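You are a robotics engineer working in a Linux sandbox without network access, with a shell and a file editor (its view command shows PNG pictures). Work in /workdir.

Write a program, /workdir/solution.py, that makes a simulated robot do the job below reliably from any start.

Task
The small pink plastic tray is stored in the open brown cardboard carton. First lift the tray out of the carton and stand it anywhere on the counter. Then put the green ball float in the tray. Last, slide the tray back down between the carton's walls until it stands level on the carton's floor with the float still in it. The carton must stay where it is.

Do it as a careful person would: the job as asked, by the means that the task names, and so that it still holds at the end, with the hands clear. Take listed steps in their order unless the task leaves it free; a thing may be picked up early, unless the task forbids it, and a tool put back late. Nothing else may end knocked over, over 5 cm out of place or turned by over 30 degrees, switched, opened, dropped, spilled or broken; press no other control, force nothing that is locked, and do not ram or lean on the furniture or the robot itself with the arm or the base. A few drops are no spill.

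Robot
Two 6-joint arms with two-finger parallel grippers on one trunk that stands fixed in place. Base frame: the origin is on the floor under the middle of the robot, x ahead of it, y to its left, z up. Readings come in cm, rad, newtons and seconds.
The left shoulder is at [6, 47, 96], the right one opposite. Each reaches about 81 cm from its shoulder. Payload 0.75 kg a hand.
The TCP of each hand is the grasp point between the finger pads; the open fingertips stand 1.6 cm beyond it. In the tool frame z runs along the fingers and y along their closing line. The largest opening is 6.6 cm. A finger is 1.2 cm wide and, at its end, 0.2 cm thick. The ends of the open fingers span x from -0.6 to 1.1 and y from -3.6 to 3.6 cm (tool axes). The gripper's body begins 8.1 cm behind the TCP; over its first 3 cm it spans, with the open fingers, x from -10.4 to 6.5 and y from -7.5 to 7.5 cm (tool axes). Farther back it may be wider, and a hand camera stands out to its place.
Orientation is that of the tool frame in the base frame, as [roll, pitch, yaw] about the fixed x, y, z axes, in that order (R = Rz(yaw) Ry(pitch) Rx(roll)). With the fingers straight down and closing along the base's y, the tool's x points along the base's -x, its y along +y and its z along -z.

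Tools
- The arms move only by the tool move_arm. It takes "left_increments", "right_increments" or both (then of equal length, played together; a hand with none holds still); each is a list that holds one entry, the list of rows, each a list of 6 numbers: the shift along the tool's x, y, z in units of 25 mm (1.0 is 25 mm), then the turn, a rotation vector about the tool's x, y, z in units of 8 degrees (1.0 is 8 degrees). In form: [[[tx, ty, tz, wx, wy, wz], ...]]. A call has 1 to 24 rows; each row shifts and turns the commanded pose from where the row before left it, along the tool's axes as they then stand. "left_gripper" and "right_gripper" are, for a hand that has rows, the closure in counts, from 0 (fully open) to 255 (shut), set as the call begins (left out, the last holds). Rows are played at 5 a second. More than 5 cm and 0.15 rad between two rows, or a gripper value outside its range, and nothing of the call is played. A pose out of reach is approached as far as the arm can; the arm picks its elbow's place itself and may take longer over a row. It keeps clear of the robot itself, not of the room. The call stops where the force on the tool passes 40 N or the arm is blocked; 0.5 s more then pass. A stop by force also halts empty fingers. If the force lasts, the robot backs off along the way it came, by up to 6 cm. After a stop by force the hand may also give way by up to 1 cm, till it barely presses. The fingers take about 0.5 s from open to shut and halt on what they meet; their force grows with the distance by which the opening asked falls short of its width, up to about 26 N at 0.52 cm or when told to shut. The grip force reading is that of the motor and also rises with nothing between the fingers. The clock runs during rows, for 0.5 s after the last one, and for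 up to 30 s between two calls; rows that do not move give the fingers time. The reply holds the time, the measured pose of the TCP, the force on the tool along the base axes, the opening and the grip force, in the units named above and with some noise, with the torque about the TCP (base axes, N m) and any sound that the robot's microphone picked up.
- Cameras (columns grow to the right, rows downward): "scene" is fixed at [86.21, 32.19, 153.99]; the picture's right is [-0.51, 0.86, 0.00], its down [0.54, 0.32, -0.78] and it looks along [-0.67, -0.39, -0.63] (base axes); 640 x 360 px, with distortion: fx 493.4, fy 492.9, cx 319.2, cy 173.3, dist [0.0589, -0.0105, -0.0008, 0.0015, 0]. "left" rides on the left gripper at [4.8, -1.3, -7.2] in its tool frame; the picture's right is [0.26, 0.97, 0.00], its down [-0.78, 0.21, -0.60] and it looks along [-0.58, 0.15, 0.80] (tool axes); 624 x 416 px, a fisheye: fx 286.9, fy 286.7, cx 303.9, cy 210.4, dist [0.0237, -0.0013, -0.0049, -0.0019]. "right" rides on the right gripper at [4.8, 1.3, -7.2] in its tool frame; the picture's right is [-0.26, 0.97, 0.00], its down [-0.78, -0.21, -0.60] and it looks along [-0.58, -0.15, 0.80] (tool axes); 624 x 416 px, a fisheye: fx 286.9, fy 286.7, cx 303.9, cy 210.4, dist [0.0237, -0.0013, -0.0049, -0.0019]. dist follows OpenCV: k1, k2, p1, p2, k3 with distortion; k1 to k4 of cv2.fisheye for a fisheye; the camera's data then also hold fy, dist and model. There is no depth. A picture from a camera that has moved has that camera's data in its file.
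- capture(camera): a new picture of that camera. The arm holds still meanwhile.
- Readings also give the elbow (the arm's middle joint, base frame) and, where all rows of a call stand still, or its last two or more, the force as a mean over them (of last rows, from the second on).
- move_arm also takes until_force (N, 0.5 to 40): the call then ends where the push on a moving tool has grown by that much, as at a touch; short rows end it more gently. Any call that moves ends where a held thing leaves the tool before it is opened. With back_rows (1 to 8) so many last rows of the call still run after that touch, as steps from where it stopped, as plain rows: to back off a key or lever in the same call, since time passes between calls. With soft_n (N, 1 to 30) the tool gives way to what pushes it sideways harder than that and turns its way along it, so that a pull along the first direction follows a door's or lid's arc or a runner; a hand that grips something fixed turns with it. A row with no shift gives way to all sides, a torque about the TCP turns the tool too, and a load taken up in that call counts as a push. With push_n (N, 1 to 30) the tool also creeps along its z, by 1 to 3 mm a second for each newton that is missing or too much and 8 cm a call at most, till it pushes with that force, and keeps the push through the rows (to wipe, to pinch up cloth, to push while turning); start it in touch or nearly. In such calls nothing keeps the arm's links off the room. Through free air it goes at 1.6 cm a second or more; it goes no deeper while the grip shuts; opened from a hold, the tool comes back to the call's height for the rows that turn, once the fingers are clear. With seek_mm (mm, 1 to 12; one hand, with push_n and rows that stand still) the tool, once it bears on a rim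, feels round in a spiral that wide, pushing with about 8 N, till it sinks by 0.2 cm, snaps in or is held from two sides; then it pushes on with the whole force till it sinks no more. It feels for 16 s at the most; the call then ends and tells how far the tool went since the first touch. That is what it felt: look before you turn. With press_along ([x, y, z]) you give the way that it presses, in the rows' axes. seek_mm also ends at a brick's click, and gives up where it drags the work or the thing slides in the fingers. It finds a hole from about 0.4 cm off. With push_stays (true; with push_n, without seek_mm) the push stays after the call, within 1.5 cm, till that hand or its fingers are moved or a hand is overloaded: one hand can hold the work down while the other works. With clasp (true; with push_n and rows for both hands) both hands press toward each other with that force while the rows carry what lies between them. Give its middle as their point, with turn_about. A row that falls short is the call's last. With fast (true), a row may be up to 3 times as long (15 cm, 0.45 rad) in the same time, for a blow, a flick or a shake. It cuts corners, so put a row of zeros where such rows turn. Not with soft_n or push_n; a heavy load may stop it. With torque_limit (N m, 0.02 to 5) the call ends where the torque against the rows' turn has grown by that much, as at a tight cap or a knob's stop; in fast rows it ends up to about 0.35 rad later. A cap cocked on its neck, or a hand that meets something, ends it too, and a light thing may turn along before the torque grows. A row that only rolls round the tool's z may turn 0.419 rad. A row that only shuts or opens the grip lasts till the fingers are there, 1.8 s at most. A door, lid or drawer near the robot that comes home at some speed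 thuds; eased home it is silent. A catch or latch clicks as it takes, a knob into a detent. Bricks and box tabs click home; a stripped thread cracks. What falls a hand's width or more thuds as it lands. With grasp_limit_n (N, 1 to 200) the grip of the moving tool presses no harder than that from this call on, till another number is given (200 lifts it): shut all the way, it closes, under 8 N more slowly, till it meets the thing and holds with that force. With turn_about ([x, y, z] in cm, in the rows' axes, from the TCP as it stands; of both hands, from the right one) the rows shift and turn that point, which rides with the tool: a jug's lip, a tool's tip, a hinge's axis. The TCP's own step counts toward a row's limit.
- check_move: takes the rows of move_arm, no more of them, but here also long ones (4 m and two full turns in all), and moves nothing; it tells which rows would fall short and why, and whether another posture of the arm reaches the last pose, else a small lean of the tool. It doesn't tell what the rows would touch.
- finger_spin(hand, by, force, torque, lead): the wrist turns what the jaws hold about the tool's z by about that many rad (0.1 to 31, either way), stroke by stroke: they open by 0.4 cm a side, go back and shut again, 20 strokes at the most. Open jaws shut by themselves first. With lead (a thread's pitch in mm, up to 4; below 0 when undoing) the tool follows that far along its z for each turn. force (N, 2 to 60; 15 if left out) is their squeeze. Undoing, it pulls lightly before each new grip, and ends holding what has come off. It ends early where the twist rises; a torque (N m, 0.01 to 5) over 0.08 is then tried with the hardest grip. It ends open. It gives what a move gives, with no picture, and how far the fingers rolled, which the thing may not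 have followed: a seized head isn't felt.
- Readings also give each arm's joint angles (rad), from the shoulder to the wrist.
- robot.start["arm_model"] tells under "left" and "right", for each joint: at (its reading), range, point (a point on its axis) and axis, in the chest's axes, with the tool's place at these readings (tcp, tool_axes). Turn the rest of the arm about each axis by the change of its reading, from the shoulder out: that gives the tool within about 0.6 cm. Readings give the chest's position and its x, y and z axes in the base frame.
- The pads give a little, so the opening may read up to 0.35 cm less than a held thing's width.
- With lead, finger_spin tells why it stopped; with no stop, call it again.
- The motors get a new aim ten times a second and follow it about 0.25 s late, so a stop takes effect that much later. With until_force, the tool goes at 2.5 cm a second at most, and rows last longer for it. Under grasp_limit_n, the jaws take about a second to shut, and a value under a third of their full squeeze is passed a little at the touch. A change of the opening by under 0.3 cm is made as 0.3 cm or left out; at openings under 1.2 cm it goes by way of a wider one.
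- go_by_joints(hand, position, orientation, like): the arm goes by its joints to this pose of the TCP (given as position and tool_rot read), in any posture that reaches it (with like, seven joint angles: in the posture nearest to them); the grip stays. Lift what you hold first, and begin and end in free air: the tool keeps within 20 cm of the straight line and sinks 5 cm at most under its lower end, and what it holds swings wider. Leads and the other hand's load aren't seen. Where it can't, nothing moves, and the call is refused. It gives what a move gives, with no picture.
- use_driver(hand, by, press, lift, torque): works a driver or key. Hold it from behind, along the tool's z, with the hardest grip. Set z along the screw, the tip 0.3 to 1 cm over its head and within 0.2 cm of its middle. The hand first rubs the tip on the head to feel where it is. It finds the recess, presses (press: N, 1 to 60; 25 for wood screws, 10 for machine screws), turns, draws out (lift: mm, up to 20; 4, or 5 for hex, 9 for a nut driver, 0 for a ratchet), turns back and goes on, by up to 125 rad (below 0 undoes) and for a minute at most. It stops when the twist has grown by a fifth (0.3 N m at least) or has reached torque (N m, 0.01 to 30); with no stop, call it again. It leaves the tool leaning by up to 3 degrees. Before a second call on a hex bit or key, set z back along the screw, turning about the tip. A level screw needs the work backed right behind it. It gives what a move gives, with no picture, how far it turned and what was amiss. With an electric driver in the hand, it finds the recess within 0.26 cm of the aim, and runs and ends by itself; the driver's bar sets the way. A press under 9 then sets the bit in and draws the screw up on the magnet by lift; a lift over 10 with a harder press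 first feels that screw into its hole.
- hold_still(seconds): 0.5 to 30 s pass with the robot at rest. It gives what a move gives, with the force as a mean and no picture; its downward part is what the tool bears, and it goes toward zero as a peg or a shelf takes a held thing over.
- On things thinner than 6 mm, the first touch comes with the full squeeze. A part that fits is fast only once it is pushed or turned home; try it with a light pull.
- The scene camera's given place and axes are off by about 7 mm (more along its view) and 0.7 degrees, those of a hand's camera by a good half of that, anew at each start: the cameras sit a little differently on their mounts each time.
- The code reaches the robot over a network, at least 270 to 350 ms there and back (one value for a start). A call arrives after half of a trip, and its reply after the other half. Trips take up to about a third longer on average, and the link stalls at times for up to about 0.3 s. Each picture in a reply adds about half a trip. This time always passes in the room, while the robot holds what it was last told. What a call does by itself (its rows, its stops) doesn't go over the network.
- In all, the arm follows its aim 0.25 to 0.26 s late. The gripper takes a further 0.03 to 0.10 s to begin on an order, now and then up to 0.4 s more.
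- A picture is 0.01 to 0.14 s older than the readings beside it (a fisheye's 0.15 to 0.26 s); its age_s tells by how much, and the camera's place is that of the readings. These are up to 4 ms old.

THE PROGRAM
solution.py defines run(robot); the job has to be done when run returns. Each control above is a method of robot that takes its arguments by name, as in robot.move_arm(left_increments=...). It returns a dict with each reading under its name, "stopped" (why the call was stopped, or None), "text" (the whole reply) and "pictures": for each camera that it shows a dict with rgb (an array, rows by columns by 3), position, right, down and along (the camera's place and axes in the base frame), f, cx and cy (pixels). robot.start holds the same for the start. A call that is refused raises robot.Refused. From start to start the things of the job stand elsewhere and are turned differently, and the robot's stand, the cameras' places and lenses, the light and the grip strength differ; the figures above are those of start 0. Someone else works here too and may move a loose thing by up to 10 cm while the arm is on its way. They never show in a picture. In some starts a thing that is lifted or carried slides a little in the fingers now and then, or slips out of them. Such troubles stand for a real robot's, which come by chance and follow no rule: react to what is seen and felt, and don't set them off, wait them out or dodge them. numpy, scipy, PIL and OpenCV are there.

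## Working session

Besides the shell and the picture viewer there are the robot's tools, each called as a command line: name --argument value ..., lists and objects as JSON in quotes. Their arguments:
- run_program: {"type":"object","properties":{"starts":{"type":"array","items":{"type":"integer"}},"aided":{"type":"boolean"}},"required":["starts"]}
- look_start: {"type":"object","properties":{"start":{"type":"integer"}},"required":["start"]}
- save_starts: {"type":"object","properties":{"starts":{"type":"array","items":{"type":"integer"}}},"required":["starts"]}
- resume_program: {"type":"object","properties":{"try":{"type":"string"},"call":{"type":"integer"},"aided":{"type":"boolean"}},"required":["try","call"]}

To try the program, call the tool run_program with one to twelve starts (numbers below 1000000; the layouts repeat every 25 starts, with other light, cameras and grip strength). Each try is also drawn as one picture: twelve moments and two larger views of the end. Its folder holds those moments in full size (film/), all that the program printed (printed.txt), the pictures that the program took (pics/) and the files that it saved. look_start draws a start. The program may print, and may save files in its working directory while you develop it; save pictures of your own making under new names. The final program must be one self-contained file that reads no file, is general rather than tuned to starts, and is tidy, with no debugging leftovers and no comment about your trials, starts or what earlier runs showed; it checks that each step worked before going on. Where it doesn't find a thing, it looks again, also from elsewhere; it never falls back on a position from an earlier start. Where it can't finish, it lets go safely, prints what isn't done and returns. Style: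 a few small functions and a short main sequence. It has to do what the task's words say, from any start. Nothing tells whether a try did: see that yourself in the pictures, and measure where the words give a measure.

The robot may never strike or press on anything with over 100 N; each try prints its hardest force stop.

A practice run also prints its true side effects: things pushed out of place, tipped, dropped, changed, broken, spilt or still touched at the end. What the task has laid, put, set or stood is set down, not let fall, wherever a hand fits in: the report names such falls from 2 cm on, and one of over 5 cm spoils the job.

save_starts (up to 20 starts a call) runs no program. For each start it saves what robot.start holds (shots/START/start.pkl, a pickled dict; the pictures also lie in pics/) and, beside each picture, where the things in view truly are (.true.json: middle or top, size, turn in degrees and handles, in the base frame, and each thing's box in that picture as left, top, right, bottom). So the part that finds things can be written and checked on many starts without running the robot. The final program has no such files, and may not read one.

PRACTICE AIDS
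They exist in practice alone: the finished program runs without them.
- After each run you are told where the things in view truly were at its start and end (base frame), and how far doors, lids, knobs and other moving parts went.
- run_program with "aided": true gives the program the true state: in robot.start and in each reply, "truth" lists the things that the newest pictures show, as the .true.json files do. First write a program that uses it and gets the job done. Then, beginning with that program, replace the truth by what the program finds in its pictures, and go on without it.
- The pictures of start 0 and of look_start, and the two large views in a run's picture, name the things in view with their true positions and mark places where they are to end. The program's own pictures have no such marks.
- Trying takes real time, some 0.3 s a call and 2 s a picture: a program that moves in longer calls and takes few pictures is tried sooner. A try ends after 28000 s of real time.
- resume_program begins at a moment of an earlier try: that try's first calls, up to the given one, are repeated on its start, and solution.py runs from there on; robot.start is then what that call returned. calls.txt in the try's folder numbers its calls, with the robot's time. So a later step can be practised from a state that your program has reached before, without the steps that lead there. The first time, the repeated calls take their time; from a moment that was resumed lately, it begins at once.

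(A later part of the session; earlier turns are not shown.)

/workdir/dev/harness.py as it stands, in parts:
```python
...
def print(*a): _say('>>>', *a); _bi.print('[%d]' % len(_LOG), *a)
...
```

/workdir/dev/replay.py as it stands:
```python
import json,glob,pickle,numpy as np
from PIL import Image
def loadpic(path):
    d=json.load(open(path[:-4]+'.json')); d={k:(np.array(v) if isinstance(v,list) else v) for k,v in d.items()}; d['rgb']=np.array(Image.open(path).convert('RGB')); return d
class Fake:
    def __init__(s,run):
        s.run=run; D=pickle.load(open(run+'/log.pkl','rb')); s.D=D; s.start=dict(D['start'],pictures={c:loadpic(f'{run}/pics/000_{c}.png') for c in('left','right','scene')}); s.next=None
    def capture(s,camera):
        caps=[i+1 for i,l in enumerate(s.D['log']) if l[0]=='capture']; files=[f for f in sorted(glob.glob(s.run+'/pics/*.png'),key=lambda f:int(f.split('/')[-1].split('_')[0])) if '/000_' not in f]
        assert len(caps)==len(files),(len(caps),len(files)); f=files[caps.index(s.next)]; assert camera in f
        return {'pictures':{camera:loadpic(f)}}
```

View /workdir/runs/011_start11/film.png

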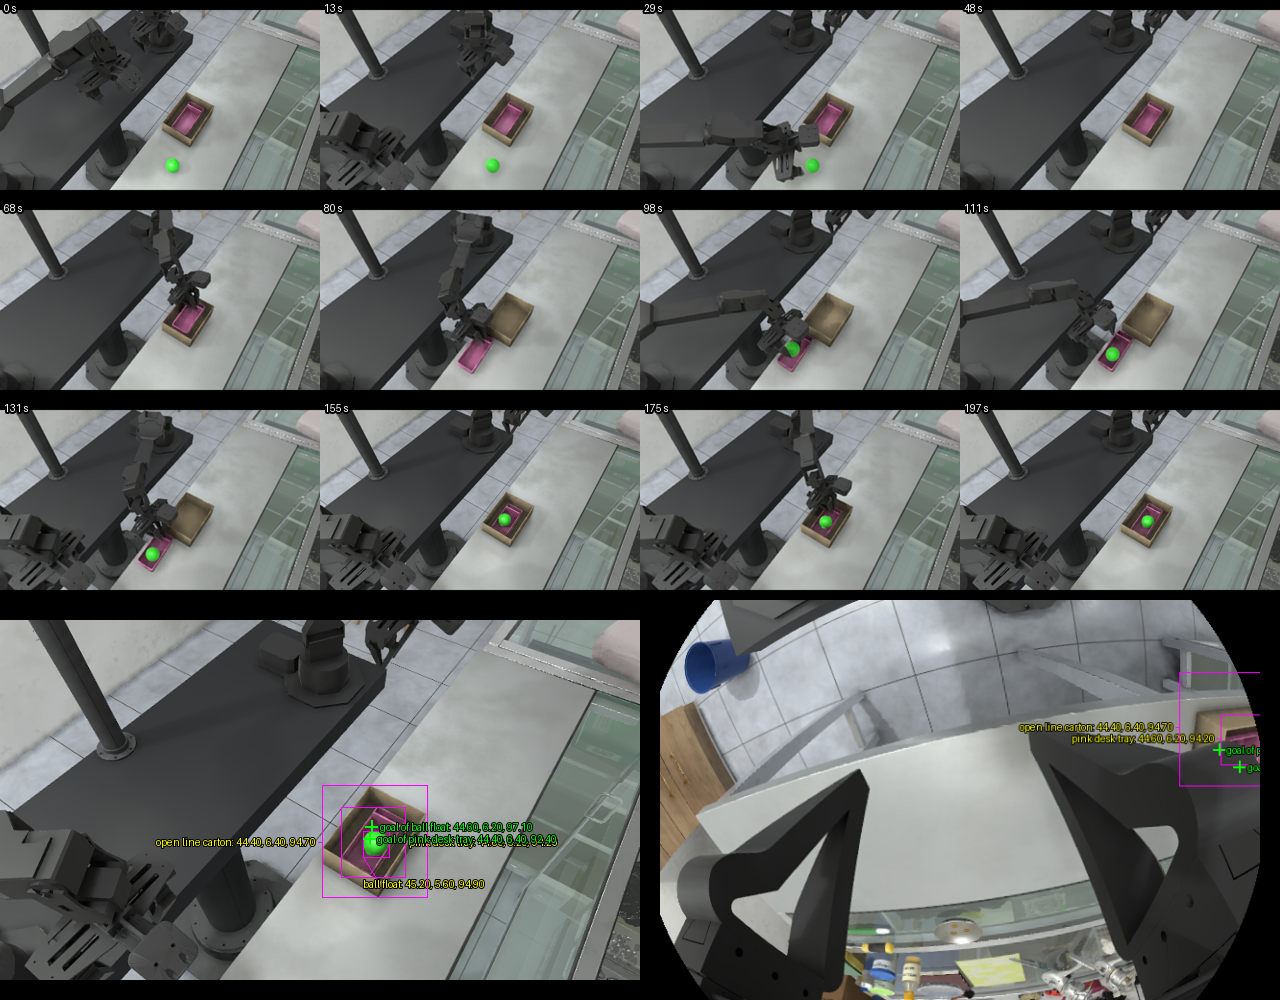

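```bash
cd /workdir/dev; cat > tl.py <<'E'
import pickle,sys,numpy as np
d=pickle.load(open(f'../runs/{sys.argv[1]}/log.pkl','rb'))
a,b=(int(sys.argv[2]),int(sys.argv[3])) if len(sys.argv)>2 else (0,999)
for i,(n,k,r) in enumerate(d['log'],1):
    if a<=i<=b:
        t={x['name']:x for x in r.get('truth') or []}
        f=lambda n: (t[n]['centre'],t[n].get('yaw'),t[n].get('tilt')) if n in t else None
        h='left' if 'left_increments' in k or k.get('camera')=='left' else 'right'
        print(i,n[:4],h,r['time'],r[h+'_position'],r[h+'_grip_width'],r.get(h+'_force'),'| C',f('open line carton'),'T',f('pink desk tray'),'B',f('ball float'))
E
python tl.py 011_start11 72 110 | cut -c1-260; sed -n '/== stand_tray/,$p' ../runs/011_start12/trace.txt | cut -c1-190
```

```text
72 move left 134.2 [41.34, -3.86, 95.35] 0.29 [3.9, -10.2, 6.9] | C ([44.5, 7.0, 94.7], 0.0, 0) T ([41.7, -8.6, 93.8], -89.0, 0) B ([41.9, -10.5, 94.6], -60.0, 0)
73 move left 135.6 [41.33, -3.8, 96.46] 0.29 [16.4, -34.1, 4.9] | C ([44.5, 7.0, 94.7], 0.0, 0) T ([41.6, -8.5, 95.0], -90.0, 1) B ([41.8, -10.5, 95.8], -62.0, 1)
== stand_tray
[6] go left x1 [ 31.    10.75 110.  ] az 0 lean 0 err [ 0.16  0.04 -0.28] spare 5.0 open 6.6
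[7] look left off [-2.06  0.2   0.29] [-3.2 -2.5 -3.2] edge None
      carton seen [(75, 118), (112, 112)] [44.96  7.75 92.  ] 0.1
      tray   seen [(54, 54)] [0.19 0.02 2.09] yaw -0.5 tilt 0.4  ERR [ 0.19  0.02 -0.11] true yaw 0.0 tilt 0
      ball   ---- [(0, 0), (0, 0)]
== pick_up tray
[8] grip left 1.4 -> 1.36
== approach tray
[10] go left x2 [ 39.58  12.2  102.65] az -1 lean 38 err [ 0.2   0.04 -0.06] spare 13.4 open 1.36
[11] look left off [-2.08  0.16  0.24] [-1.7 -3.   0.2] edge -10.0
      carton seen [(126, 135)] [44.96  7.75 92.  ] 0.1
      tray   seen [(111, 111)] [ 0.02 -0.02  2.22] yaw -0.3 tilt 0.3  ERR [ 0.02 -0.02  0.02] true yaw 0.0 tilt 0
      ball   seen [(46, 46)] [  8.86 -16.9    2.04]  ERR [ 0.56 -0.6  -0.06]
[12] go left x1 [42.79 12.11 98.46] az -1 lean 38 err [-0.01 -0.01 -0.11] spare 12.9 open 1.36
[13] look left off [-2.    0.22  0.15] [-1.6 -2.8  0.1] edge -10.0
      carton seen [(103, 107)] [44.96  7.75 92.  ] 0.1
      tray   seen [(96, 96)] [0.05 0.03 2.23] yaw 0.7 tilt 0.1  ERR [0.05 0.03 0.03] true yaw 0.0 tilt 0
      ball   seen [(29, 29)] [  9.03 -16.86   2.06]  ERR [ 0.73 -0.56 -0.04]
[14] go left x1 [44.9  12.11 95.74] az 1 lean 38 err [ 0.01 -0.01 -0.06] spare 12.4 open 1.36
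[15] grip left 0 -> 0.28
[16] go left x1 [45.04 12.03 97.7 ] az 1 lean 38 err [-0.12  0.25 -0.2 ] spare 11.7 open 0.28
[17] look left off [-2.12  0.01  0.21] [-2.  -3.   0.4] edge -10.0
      carton seen [(103, 104)] [44.96  7.75 92.  ] 0.1
      tray   seen [(74, 80)] [-0.19 -0.03  4.08] yaw 1.0 tilt 0.8 inhand [ 2.14 -4.31  2.53] [ 0.   7.6 -0.2]  ERR [-0.19 -0.13  0.08] true yaw 1.0 tilt 1
      ball   ---- [(7, 7), (7, 7), 3, (1, 6)]
== approach carton
[18] go left x1 [ 44.85  12.01 102.5 ] az 2 lean 38 err [ 0.04  0.07 -0.14] spare 9.7 open 0.28
[19] go left x1 [ 41.87  -5.03 102.5 ] az -10 lean 38 err [-0.03 -0.26 -0.1 ] spare -0.1 open 0.28
[20] look left off [-2.32  0.25 -0.04] [-2.2 -2.5 -0.5] edge -10.0
      carton seen [(99, 109)] [44.96  7.75 92.  ] 0.1
      tray   seen [(155, 183), (155, 183)] [ -4.14 -17.18   8.86] yaw -11.5 tilt 3.0 inhand [ 2.06 -4.29  2.63] [ 0.1  7.7 -0. ]  ERR [-0.14 -0.08  0.16] true yaw -11.0 tilt 2
      ball   ---- [(0, 0), (0, 0)]
[21] go left x1 [41.73 -5.03 96.55] az -10 lean 38 err [-0.07  0.08 -0.06] spare 1.7 open 0.28
[22] look left off [-2.32  0.25 -0.04] [-2.2 -2.5 -0.5] edge -10.0
      carton ---- [(28, 61), (28, 61)]
      tray   seen [(156, 183)] [ -3.99 -16.97   2.93] yaw -10.1 tilt 0.1 inhand [ 2.05 -4.28  2.65] [ 0.3  8.  -0. ]  ERR [-0.09 -0.07  0.13] true yaw -10.0 tilt 0
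      ball   ---- [(0, 0), (0, 0)]
[23] go left x1 [41.68 -5.04 95.06] az -10 lean 38 err [0.03 0.06 0.26] spare 2.1 open 0.28
== let_go
[24] grip left 1.3 -> 1.28
[25] go left x1 [ 37.33  -4.33 100.39] az -9 lean 38 err [ 0.13  0.02 -0.06] spare 2.9 open 1.28
[26] grip left 4 -> 3.98
[27] look left off [-2.26  0.16 -0.01] [-2.1 -2.8 -0.5] edge -10.0
      carton seen [(118, 146), (118, 146), 8, (119, 146)] [44.96  7.75 92.  ] 0.1
      tray   seen [(199, 225)] [ -3.92 -16.82   1.82] yaw -11.0 tilt 0.8  ERR [-0.02 -0.12  0.02] true yaw -11.0 tilt 0
      ball   seen [(59, 73), (59, 73), 3, (59, 73)] [  8.82 -16.55   2.04]  ERR [ 0.52 -0.25 -0.06]
[29] go left x2 [ 32.    30.56 112.  ] az 0 lean 0 err [ 0.34  0.04 -0.18] spare 11.6 open 3.98
== fill_tray
== pick_up ball
[30] grip right 6.6 -> 6.6
== approach ball
[32] go right x2 [ 50.3  -13.05 101.27] az 51 lean 38 err [ 0.08  0.03 -0.33] spare 11.9 open 6.6
[33] look right off [-1.89  0.42  0.47] [-0.5 -0.9 -1.7] edge -10.0
      carton seen [(7, 48), (51, 51)] [44.96  7.75 92.  ] 0.1
      tray   seen [(89, 89)] [ -3.8  -16.88   1.83] yaw -10.2 tilt 0.7  ERR [ 0.1  -0.18  0.03] true yaw -11.0 tilt 0
      ball   seen [(100, 105)] [  8.56 -16.4    2.14]  ERR [ 0.26 -0.1   0.04]
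[34] go right x1 [ 50.04 -12.9  101.37] az 51 lean 38 err [-0.14 -0.12  0.16] spare 10.7 open 6.6
[35] look right off [-1.9   0.49  0.52] [-0.4 -0.9 -1.8] edge -10.0
      carton seen [(56, 56)] [44.96  7.75 92.  ] 0.1
      tray   seen [(62, 62)] [ -3.8  -16.78   1.82] yaw -10.3 tilt 0.5  ERR [ 0.1  -0.08  0.02] true yaw -11.0 tilt 0
      ball   seen [(95, 98)] [  8.54 -16.38   2.18]  ERR [ 0.24 -0.08  0.08]
[36] go right x1 [ 52.17 -10.26  97.08] az 51 lean 38 err [-0.16 -0.05  0.14] spare 9.3 open 6.6
[37] look right off [-1.89  0.45  0.45] [-0.3 -0.6 -1.8] edge -10.0
      carton seen [(29, 30)] [44.96  7.75 92.  ] 0.1
      tray   seen [(20, 45), (31, 42), 8, (17, 88)] [ -4.83 -14.45   1.47] yaw -11.0 tilt 4.8  ERR [-0.93  2.25 -0.33] true yaw -11.0 tilt 0
      ball   seen [(115, 143), (115, 143), 3, (115, 143)] [  8.51 -16.42   2.25]  ERR [ 0.21 -0.12  0.15]
[38] go right x1 [53.5  -8.64 94.39] az 51 lean 38 err [-0.06 -0.1  -0.2 ] spare 8.2 open 6.6
[39] grip right 0 -> 3.78
[40] go right x1 [53.58 -8.57 96.25] az 51 lean 38 err [-0.16 -0.11 -0.61] spare 7.6 open 3.86
[41] look right off [-2.    0.49  0.47] [-0.  -0.6 -1.9] edge -10.0
      carton seen [(41, 46)] [44.96  7.75 92.  ] 0.1
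      tray   seen [(0, 23), (21, 39)] [ -4.95 -15.31   1.4 ] yaw -22.6 tilt 2.2  ERR [-1.05  1.39 -0.4 ] true yaw -11.0 tilt 0
      ball   seen [(135, 158)] [  8.3  -16.54   3.77] inhand [ 0.14 -0.01 -0.17] [0. 0. 0.]  ERR [ 0.1  -0.14  0.17]
== approach tray
[42] go right x1 [53.42 -8.6  98.  ] az 50 lean 37 err [-0.06  0.02 -0.02] spare 6.9 open 3.78
[44] go right x2 [39.43 -9.47 98.  ] az -17 lean 20 err [-0.06  0.05 -0.31] spare 7.9 open 3.78
[45] look right off [-2.    0.49  0.47] [-0.  -0.6 -1.9] edge -10.0
      carton ---- [(12, 21), (14, 26), 8, (6, 20)]
      tray   seen [(12, 177), (128, 149)] [ -3.45 -17.44   2.23] yaw -11.4 tilt 2.2  ERR [ 0.45 -0.74  0.43] true yaw -11.0 tilt 0
      ball   seen [(126, 149), (126, 149)] [ -5.77 -17.1    5.85] inhand [ 0.17 -0.01 -0.2 ] [0. 0. 0.]  ERR [ 0.43 -0.7   0.55]
[46] go right x1 [39.43 -9.41 99.66] az -17 lean 20 err [-0.05 -0.01  0.16] spare 7.1 open 3.78
[47] go right x1 [ 41.36 -11.7   97.38] az -20 lean 20 err [ 0.04 -0.02 -0.05] spare 8.3 open 3.78
[48] look right off [-2.24  0.98  0.45] [-0.4  0.8 -2.7] edge -10.0
      carton seen [(44, 47)] [44.96  7.75 92.  ] 0.1
      tray   seen [(155, 168)] [ -3.89 -16.91   2.15] yaw -10.4 tilt 1.1  ERR [ 0.01 -0.21  0.35] true yaw -11.0 tilt 0
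      ball   seen [(126, 148)] [ -3.98 -18.89   5.4 ] inhand [ 0.17 -0.01 -0.19] [0. 0. 0.]  ERR [ 0.12 -0.19  0.5 ]
[49] go right x1 [ 40.96 -11.18  95.96] az -16 lean 18 err [-0.12 -0.06  0.27] spare 9.1 open 3.78
[50] look right off [-2.24  0.98  0.45] [-0.4  0.8 -2.7] edge -10.0
      carton ---- [(15, 17), (15, 17), 8, (1, 61)]
      tray   seen [(147, 162)] [ -3.86 -16.87   2.12] yaw -10.3 tilt 1.2  ERR [ 0.04 -0.17  0.32] true yaw -11.0 tilt 0
      ball   seen [(125, 148), (125, 148)] [ -4.26 -18.9    4.3 ] inhand [ 0.15 -0.01 -0.18] [0. 0. 0.]  ERR [ 0.14 -0.2   0.5 ]
[51] go right x1 [ 40.98 -11.13  94.43] az -16 lean 18 err [0.05 0.04 0.66] spare 9.6 open 3.78
== let_go
[52] grip right 4.9 -> 4.88
[53] go right x1 [ 38.89 -10.56 101.72] az -13 lean 18 err [ 0.02 -0.04 -0.73] spare 7.8 open 4.88
[54] grip right 6.6 -> 6.6
[55] look right off [-2.25  1.06  0.48] [-0.6  0.9 -2.4] edge -10.0
      carton seen [(39, 46), (39, 46), 8, (0, 94)] [44.96  7.75 92.  ] 0.1
      tray   seen [(191, 201)] [ -3.88 -16.8    2.14] yaw -10.7 tilt 1.2  ERR [ 0.02 -0.2   0.34] true yaw -11.0 tilt 0
      ball   seen [(100, 107)] [ -4.47 -18.54   3.01]  ERR [ 0.03 -0.14  0.51]
[56] go right x1 [ 32.   -30.54 112.  ] az 0 lean 0 err [-0.17 -0.23 -0.02] spare 12.8 open 6.6
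== return_tray
== pick_up tray
[57] grip left 1.4 -> 1.38
== approach tray
[59] go left x2 [ 35.8   -3.46 102.67] az -12 lean 38 err [ 0.01 -0.06 -0.51] spare 3.8 open 1.38
[60] look left off [-2.33  0.14 -0.11] [-2.1 -3.3 -0.3] edge -10.0
      carton seen [(164, 185)] [44.96  7.75 92.  ] 0.1
      tray   seen [(159, 177)] [ -3.89 -16.75   1.81] yaw -11.3 tilt 0.4  ERR [ 0.01 -0.15  0.01] true yaw -11.0 tilt 0
      ball   seen [(74, 74)] [ -4.61 -18.55   2.6 ]  ERR [-0.11 -0.15  0.1 ]
[62] go left x2 [39.12 -4.15 98.07] az -12 lean 38 err [-0.01 -0.08 -0.07] spare 3.3 open 1.38
[63] look left off [-2.2   0.17 -0.09] [-2.2 -2.5 -0.3] edge -10.0
      carton seen [(60, 108), (57, 108), 8, (18, 85)] [44.96  7.75 92.  ] 0.1
      tray   seen [(165, 195), (165, 195), 8, (165, 195)] [ -3.86 -16.77   1.81] yaw -11.2 tilt 0.6  ERR [ 0.04 -0.17  0.01] true yaw -11.0 tilt 0
      ball   seen [(90, 91)] [ -4.57 -18.58   2.61]  ERR [-0.07 -0.18  0.11]
[64] go left x1 [41.24 -4.62 95.29] az -12 lean 38 err [-0.12  0.07 -0.02] spare 3.0 open 1.38
[65] grip left 0 -> 0.28
[66] go left x1 [41.3  -4.66 97.28] az -11 lean 38 err [-0.06  0.15 -0.4 ] spare 2.4 open 0.28
[67] look left off [-2.2   0.17 -0.09] [-2.2 -2.5 -0.3] edge -10.0
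      carton ---- [(32, 71), (31, 70)]
      tray   seen [(113, 144), (113, 144)] [ -3.81 -16.63   3.55] yaw -10.9 tilt 0.9 inhand [ 1.44 -4.26  2.98] [-0.   8.4 -0. ]  ERR [-0.01 -0.03  0.15] true yaw -11.0 tilt 0
      ball   seen [(38, 41)] [ -4.41 -18.59   4.24] inhand [ 0.08 -6.31  0.89] [0. 0. 0.]  ERR [ 0.09 -0.29  0.04]
== approach carton
[69] go left x2 [ 41.3   -4.56 102.5 ] az -11 lean 37 err [ 0.04 -0.22 -0.33] spare 0.5 open 0.28
[70] go left x1 [ 45.24  11.76 102.5 ] az 0 lean 38 err [0.04 0.19 0.1 ] spare 9.5 open 0.28
[71] look left off [-2.2   0.22 -0.06] [-2.4 -2.6 -0.4] edge -10.0
      carton seen [(34, 34)] [44.96  7.75 92.  ] 0.1
      tray   seen [(118, 146), (118, 146)] [1.   0.02 9.23] yaw 0.3 tilt 0.1 inhand [ 1.49 -4.25  2.93] [-0.1  8.4 -0. ]  ERR [-0.2   0.22 -0.17] true yaw 0.0 tilt 1
      ball   seen [(39, 43)] [ 0.84 -2.06  9.93] inhand [ 0.07 -6.32  0.87] [0. 0. 0.]  ERR [ 0.04  0.04 -0.27]
[72] go left x1 [45.3  11.75 96.82] az -0 lean 38 err [-0.18 -0.04  0.04] spare 11.8 open 0.28
[73] look left off [-2.2   0.22 -0.06] [-2.4 -2.6 -0.4] edge -10.0
      carton ---- [(7, 103), (7, 104)]
      tray   seen [(29, 31)] [ 0.89 -0.36  3.42] yaw 0.1 tilt 0.7 inhand [ 1.5  -4.29  2.97] [ 0.2  7.9 -0.3]  ERR [-0.11  0.24 -0.18] true yaw -1.0 tilt 1
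      ball   seen [(38, 44)] [ 0.69 -2.38  4.17] inhand [ 0.08 -6.3   0.84] [0. 0. 0.]  ERR [ 0.09  0.02 -0.13]
[74] go left x1 [45.32 11.78 95.39] az 0 lean 38 err [0.   0.02 0.06] spare 12.1 open 0.28
== let_go
[75] grip left 1.3 -> 1.28
[76] go left x1 [ 40.97  11.85 100.83] az 1 lean 38 err [ 0.13 -0.03  0.01] spare 12.5 open 1.28
[77] grip left 4 -> 3.98
[78] look left off [-2.11  0.05  0.22] [-1.8 -3.  -0.2] edge -10.0
      carton seen [(139, 139)] [44.96  7.75 92.  ] 0.1
      tray   seen [(106, 110)] [ 1.08 -0.34  2.24] yaw -1.1 tilt 0.4  ERR [-0.02  0.06  0.04] true yaw -1.0 tilt 0
      ball   seen [(73, 73)] [ 0.74 -2.25  3.04]  ERR [ 0.04 -0.05  0.14]
[80] go left x2 [ 32.    30.56 112.  ] az 0 lean 0 err [ 0.27  0.09 -0.36] spare 11.8 open 3.98
>>> Done: the tray stands in the carton with the ball in it.
cpu 15.6Traceback (most recent call last):
  File "/workdir/dev/tl.py", line 9, in <module>
    print(i,n[:4],h,r['time'],r[h+'_position'],r[h+'_grip_width'],r.get(h+'_force'),'| C',f('open line carton'),'T',f('pink desk tray'),'B',f('ball float'))
                    ~^^^^^^^^
KeyError: 'time'
```

```bash
cd /workdir/dev; sed -i "s/r\['time'\],r\[h+'_position'\],r\[h+'_grip_width'\]/r.get('time'),r.get(h+'_position'),r.get(h+'_grip_width')/" tl.py; python tl.py 011_start11 75 100 | cut -c1-230; cat rl.py; python rl.py 011_start12 73 63 37 41
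```

```text
75 move left 139.0 [41.36, -4.06, 102.62] 0.29 [2.1, -1.8, -8.8] | C ([44.5, 7.0, 94.7], 0.0, 0) T ([41.5, -9.0, 101.5], -92.0, 6) B ([41.5, -10.9, 102.4], -64.0, 6)
76 move left 142.0 [44.42, 11.6, 103.16] 0.0 [5.7, -5.6, 3.9] | C ([44.5, 7.0, 94.7], 0.0, 0) T ([44.5, 6.0, 94.2], -89.0, 0) B ([43.9, 5.7, 94.9], -92.0, 50)
77 move left 143.9 [44.36, 11.55, 103.13] 1.3 [2.0, -3.8, 2.5] | C ([44.5, 7.0, 94.7], 0.0, 0) T ([44.5, 6.0, 94.2], -89.0, 0) B ([43.9, 5.7, 94.9], -92.0, 50)
78 move left 146.0 [41.1, 11.83, 109.05] 1.3 [1.6, -0.3, -7.6] | C ([44.5, 7.0, 94.7], 0.0, 0) T ([44.5, 6.0, 94.2], -89.0, 0) B ([43.9, 5.7, 94.9], -92.0, 50)
79 move left 147.8 [41.01, 11.78, 109.26] 6.58 [6.1, -6.4, -2.9] | C ([44.5, 7.0, 94.7], 0.0, 0) T ([44.5, 6.0, 94.2], -89.0, 0) B ([43.9, 5.7, 94.9], -92.0, 50)
80 capt left None None None None | C ([44.5, 7.0, 94.7], 0.0, 0) T ([44.5, 6.0, 94.2], -89.0, 0) B ([43.9, 5.7, 94.9], -92.0, 50)
81 move left 152.4 [31.21, 31.49, 111.92] 6.58 [10.9, -8.0, 6.8] | C ([44.5, 7.0, 94.7], 0.0, 0) T ([44.5, 6.0, 94.2], -89.0, 0) B ([43.9, 5.7, 94.9], -92.0, 50)
82 move right 153.8 [31.12, -30.46, 112.08] 6.59 [11.8, 6.4, 9.9] | C ([44.5, 7.0, 94.7], 0.0, 0) T ([44.5, 6.0, 94.2], -89.0, 0) B ([43.9, 5.7, 94.9], -92.0, 50)
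83 move right 155.1 [31.39, -30.53, 111.46] 6.59 [-9.7, -6.9, -10.1] | C ([44.5, 7.0, 94.7], 0.0, 0) T ([44.5, 6.0, 94.2], -89.0, 0) B ([43.9, 5.7, 94.9], -92.0, 50)
84 capt right None None None None | C ([44.5, 7.0, 94.7], 0.0, 0) T ([44.5, 6.0, 94.2], -89.0, 0) B ([43.9, 5.7, 94.9], -92.0, 50)
85 move right 157.5 [31.06, -30.55, 112.17] 6.59 [0.1, 1.4, -6.2] | C ([44.5, 7.0, 94.7], 0.0, 0) T ([44.5, 6.0, 94.2], -89.0, 0) B ([43.9, 5.7, 94.9], -92.0, 50)
86 move right 158.8 [31.54, -30.35, 111.33] 6.59 [2.7, 0.3, 8.3] | C ([44.5, 7.0, 94.7], 0.0, 0) T ([44.5, 6.0, 94.2], -89.0, 0) B ([43.9, 5.7, 94.9], -92.0, 50)
87 move left 160.2 [31.43, 31.63, 111.68] 6.58 [-9.6, 6.2, -9.9] | C ([44.5, 7.0, 94.7], 0.0, 0) T ([44.5, 6.0, 94.2], -89.0, 0) B ([43.9, 5.7, 94.9], -92.0, 50)
88 move left 162.3 [31.46, 31.62, 111.69] 1.38 [-5.6, 4.0, -5.1] | C ([44.5, 7.0, 94.7], 0.0, 0) T ([44.5, 6.0, 94.2], -89.0, 0) B ([43.9, 5.7, 94.9], -92.0, 50)
89 move left 165.6 [39.33, 11.17, 103.08] 1.38 [-8.7, 13.7, -3.9] | C ([44.5, 7.0, 94.7], 0.0, 0) T ([44.5, 6.0, 94.2], -89.0, 0) B ([43.9, 5.7, 94.9], -92.0, 50)
90 capt left None None None None | C ([44.5, 7.0, 94.7], 0.0, 0) T ([44.5, 6.0, 94.2], -89.0, 0) B ([43.9, 5.7, 94.9], -92.0, 50)
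91 move left 167.8 [39.61, 10.74, 103.56] 1.38 [-9.2, 14.4, -6.0] | C ([44.5, 7.0, 94.7], 0.0, 0) T ([44.5, 6.0, 94.2], -89.0, 0) B ([43.9, 5.7, 94.9], -92.0, 50)
92 capt left None None None None | C ([44.5, 7.0, 94.7], 0.0, 0) T ([44.5, 6.0, 94.2], -89.0, 0) B ([43.9, 5.7, 94.9], -92.0, 50)
93 move left 170.6 [42.5, 10.95, 98.43] 1.38 [0.4, -1.5, 5.9] | C ([44.5, 7.0, 94.7], 0.0, 0) T ([44.5, 6.0, 94.2], -89.0, 0) B ([43.9, 5.7, 94.9], -92.0, 50)
94 capt left None None None None | C ([44.5, 7.0, 94.7], 0.0, 0) T ([44.5, 6.0, 94.2], -89.0, 0) B ([43.9, 5.7, 94.9], -92.0, 50)
95 move left 173.1 [44.04, 10.52, 95.95] 1.38 [-11.0, 12.9, -2.8] | C ([44.5, 7.0, 94.7], 0.0, 0) T ([44.5, 6.0, 94.2], -89.0, 0) B ([43.9, 5.7, 94.9], -92.0, 50)
96 move left 174.9 [44.21, 10.43, 96.0] 0.29 [-7.0, 7.3, 0.7] | C ([44.4, 6.4, 94.7], 1.0, 0) T ([44.6, 5.7, 94.3], -89.0, 0) B ([44.7, 5.1, 94.9], -58.0, 51)
97 move left 176.4 [44.07, 10.56, 97.48] 0.29 [1.8, -1.5, -9.2] | C ([44.4, 6.4, 94.7], 1.0, 0) T ([44.4, 5.8, 95.7], -89.0, 1) B ([44.5, 5.3, 96.3], -57.0, 50)
98 capt left None None None None | C ([44.4, 6.4, 94.7], 1.0, 0) T ([44.4, 5.8, 95.7], -89.0, 1) B ([44.5, 5.3, 96.4], -57.0, 50)
99 move left 179.1 [44.15, 10.56, 102.82] 0.29 [1.3, -0.9, -9.6] | C ([44.4, 6.4, 94.7], 1.0, 0) T ([44.6, 5.8, 100.5], -88.0, 2) B ([45.2, 5.3, 101.1], -46.0, 49)
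100 move left 180.4 [43.91, 10.92, 102.85] 0.29 [13.6, -19.3, 4.0] | C ([44.4, 6.4, 94.7], 1.0, 0) T ([44.3, 6.2, 100.6], -89.0, 2) B ([44.9, 5.6, 101.2], -46.0, 50)
import sys
for f in ('p1','p2','p3','p4'): exec(open('/workdir/dev/'+f+'.py').read())
from replay import *
from PIL import Image, ImageDraw
np.set_printoptions(precision=2,suppress=True,linewidth=220)
def setup(run,call):
    F=Fake('/workdir/runs/'+run); B=Bench(F); L=[l for l in F.D['looks'] if l['call']==call][0]; b=L['before']
    eye=getattr(B,b['name']); B.things=dict(b['things'])
    for k in ('offset','twist','mount','read_mount','opening'): setattr(eye,k,b[k])
    eye.load=dict(b['load']); F.next=call
    return F,B,eye,L
def draw(view,eye,things,scale=2):
    im=Image.fromarray(view.lens['rgb']).resize((view.rgb.shape[1]*scale,view.rgb.shape[0]*scale),Image.BICUBIC); d=ImageDraw.Draw(im); cam=eye.pose@eye.mount
    items=[(place(p,part),c) for (n,c) in (('carton','yellow'),('tray','cyan'),('ball','red')) if n in things for p in [things[n]] for part in SHAPES[n]]+[(place(eye.pose,f),'blue') for f in eye.fingers()]
    for part,c in items:
        pts=outline(cam[:3,3],part,view.lens['f']/3)[0]
        for x,y in (view.project(cam,pts)+.5)*scale-.5: d.rectangle([x-.5,y-.5,x+.5,y+.5],fill=c)
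    return im
def sheet(ims,cols=2,path='/tmp/a.png'):
    w,h=ims[0].size; S=Image.new('RGB',(w*cols,h*((len(ims)+cols-1)//cols)))
    for i,im in enumerate(ims): S.paste(im,(w*(i%cols),h*(i//cols)))
    if S.size[0]>1900: S=S.resize((1900,int(S.size[1]*1900/S.size[0])),Image.LANCZOS)
    S.save(path)
if __name__=='__main__':
    ims=[]
    for a in sys.argv[2:]:
        F,B,eye,L=setup(sys.argv[1],int(a)); seen=B.look(eye,L['before']['radius']); print(a,seen); im=draw(B.view,eye,B.things); ImageDraw.Draw(im).text((5,5),a+' '+str(seen),fill='red'); ims.append(im)
    sheet(ims,min(2,len(ims)))
73 {'tray', 'ball'}
63 {'tray', 'carton', 'ball'}
37 {'tray', 'carton', 'ball'}
41 {'tray', 'carton', 'ball'}
```

View /tmp/a.png

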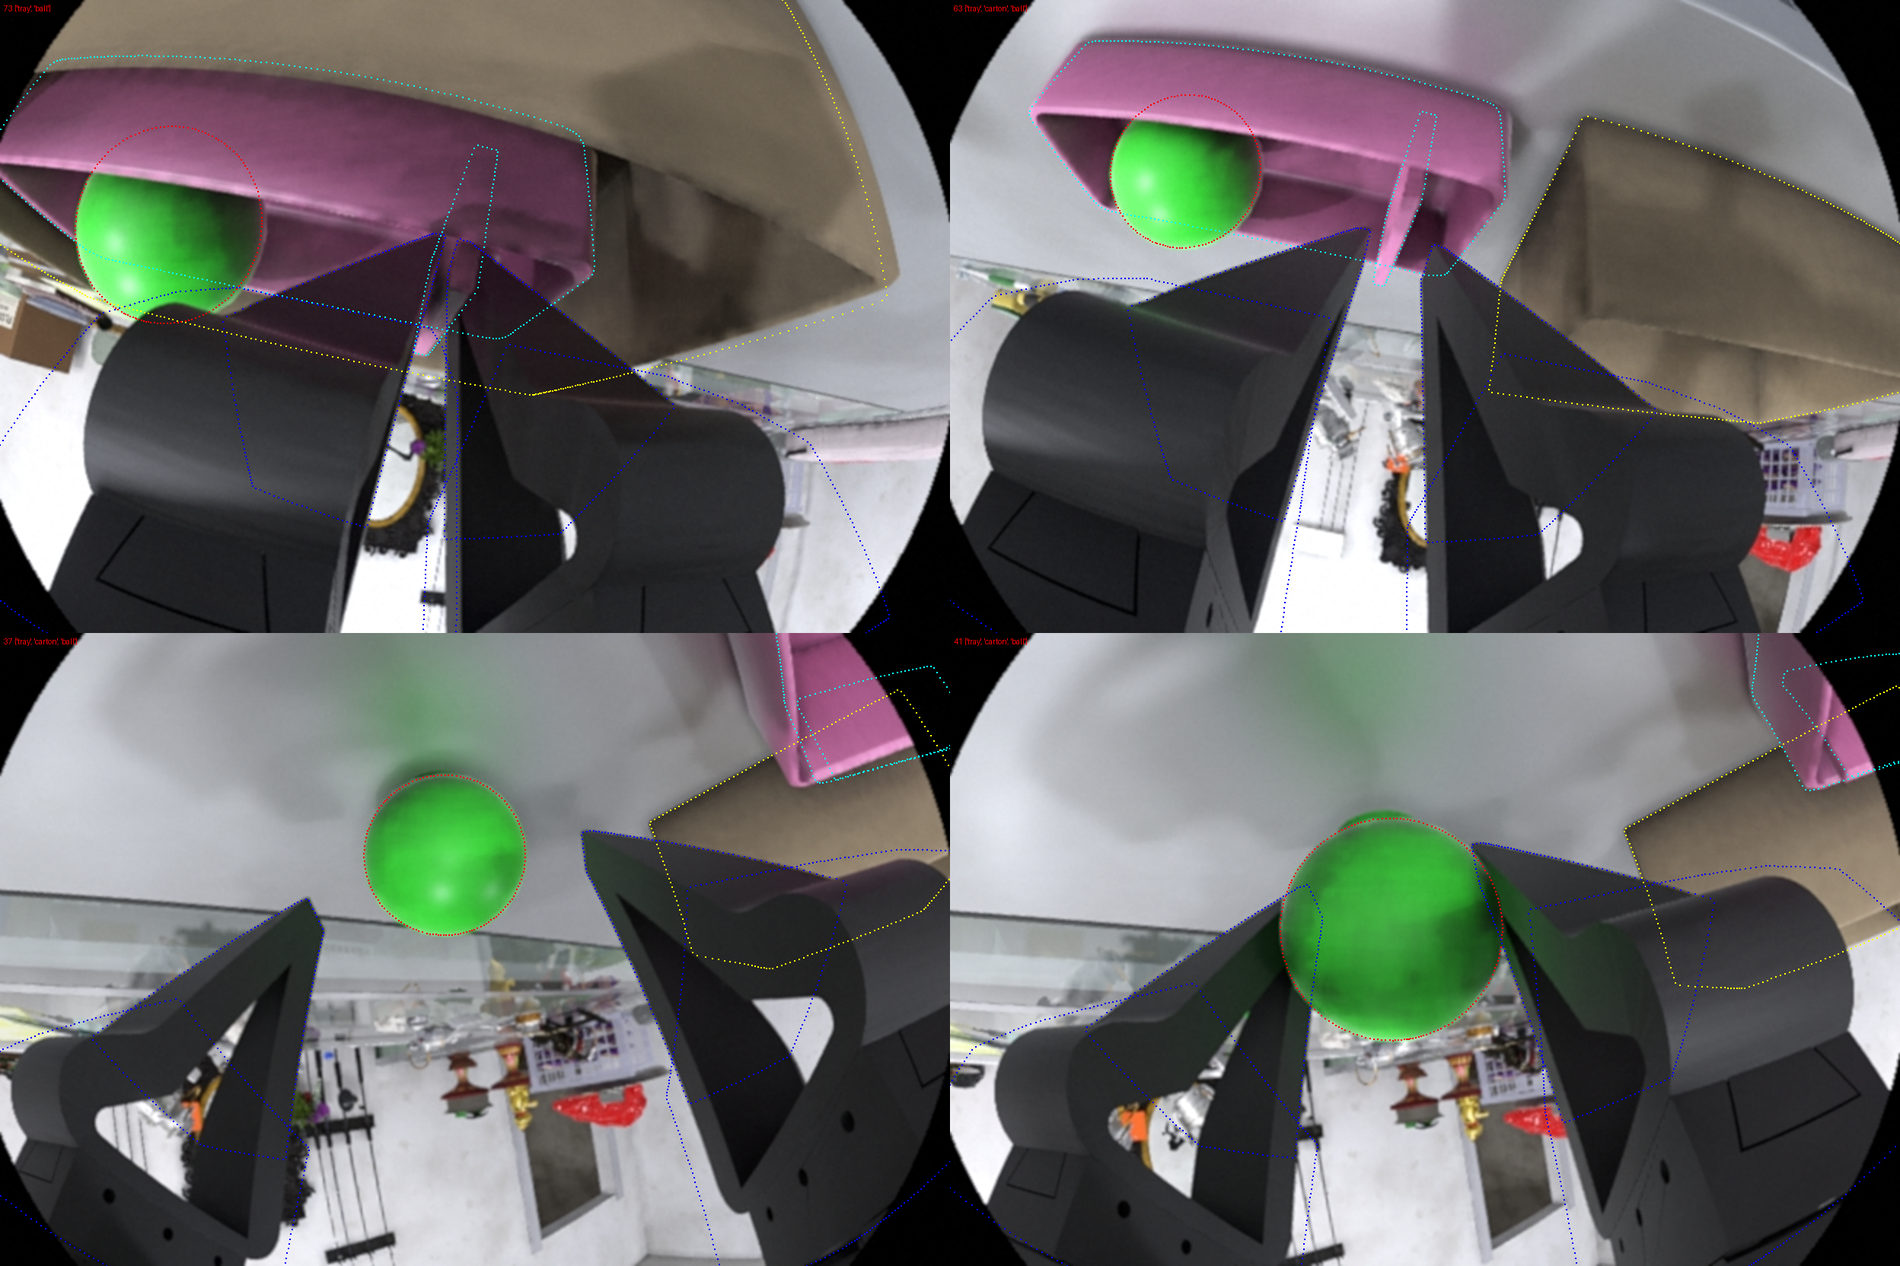

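```bash
cd /workdir; cat > solution.py <<'E'
def run(robot):
    def show(r):
        print(r['time'], r['left_grip_width'], r['left_grasp_force'], r['left_position'], [(t['name'][-6:], t['centre']) for t in r.get('truth') or [] if t['name'] in ('pink desk tray', 'open line carton')])
    r = robot.move_arm(left_increments=[[[0]*6]*4], left_gripper=255, grasp_limit_n=7); show(r)
    r = robot.move_arm(left_increments=[[[0]*6]*2], left_gripper=255, grasp_limit_n=200); show(r)
E
grep -n "95\b" runs/011_start11/calls.txt | head; sed -n 93,98p runs/011_start11/calls.txt
```

```text
95:95 173.1 s move_arm
93 170.6 s move_arm
94 171.0 s capture
95 173.1 s move_arm
96 174.9 s move_arm
97 176.4 s move_arm
98 176.8 s capture
```

resume_program --try "runs/011_start11" --call 95 --aided true

```text
start 11: the program ran to its end; ended at 177 s after 2 calls; force stops 0; side effects: pink box is still touched; pink box was dropped, not set down; pink desk tray was let fall 6 cm into its place; picture: runs/012_start11/film.png
truly, at the start (base frame, cm): pink desk tray middle [44.5, 7.0, 94.2], turned -90.0 degrees; glass counter top [81.5, -5.0, 92.0], turned -90.0 degrees; ball float middle [49.1, -10.1, 94.1], turned -14.0 degrees; line carton top [44.5, 7.0, 92.4], turned 0.0 degrees; open line carton middle [44.5, 7.0, 94.7], turned 0.0 degrees
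truly, at the end (base frame, cm): pink desk tray middle [44.6, 5.7, 94.2], turned -89.0 degrees; glass counter top [81.5, -5.0, 92.0], turned -90.0 degrees; ball float middle [44.0, 5.3, 94.9], turned -90.0 degrees; line carton top [44.5, 6.8, 92.4], turned 0.0 degrees; open line carton middle [44.5, 6.8, 94.7], turned 0.0 degrees
175.3 0.35 6.8 [44.23, 10.41, 96.03] [('k tray', [44.6, 5.7, 94.2]), ('carton', [44.5, 6.8, 94.7])]
176.6 0.29 29.2 [44.24, 10.41, 96.03] [('k tray', [44.6, 5.7, 94.2]), ('carton', [44.5, 6.8, 94.7])]
```

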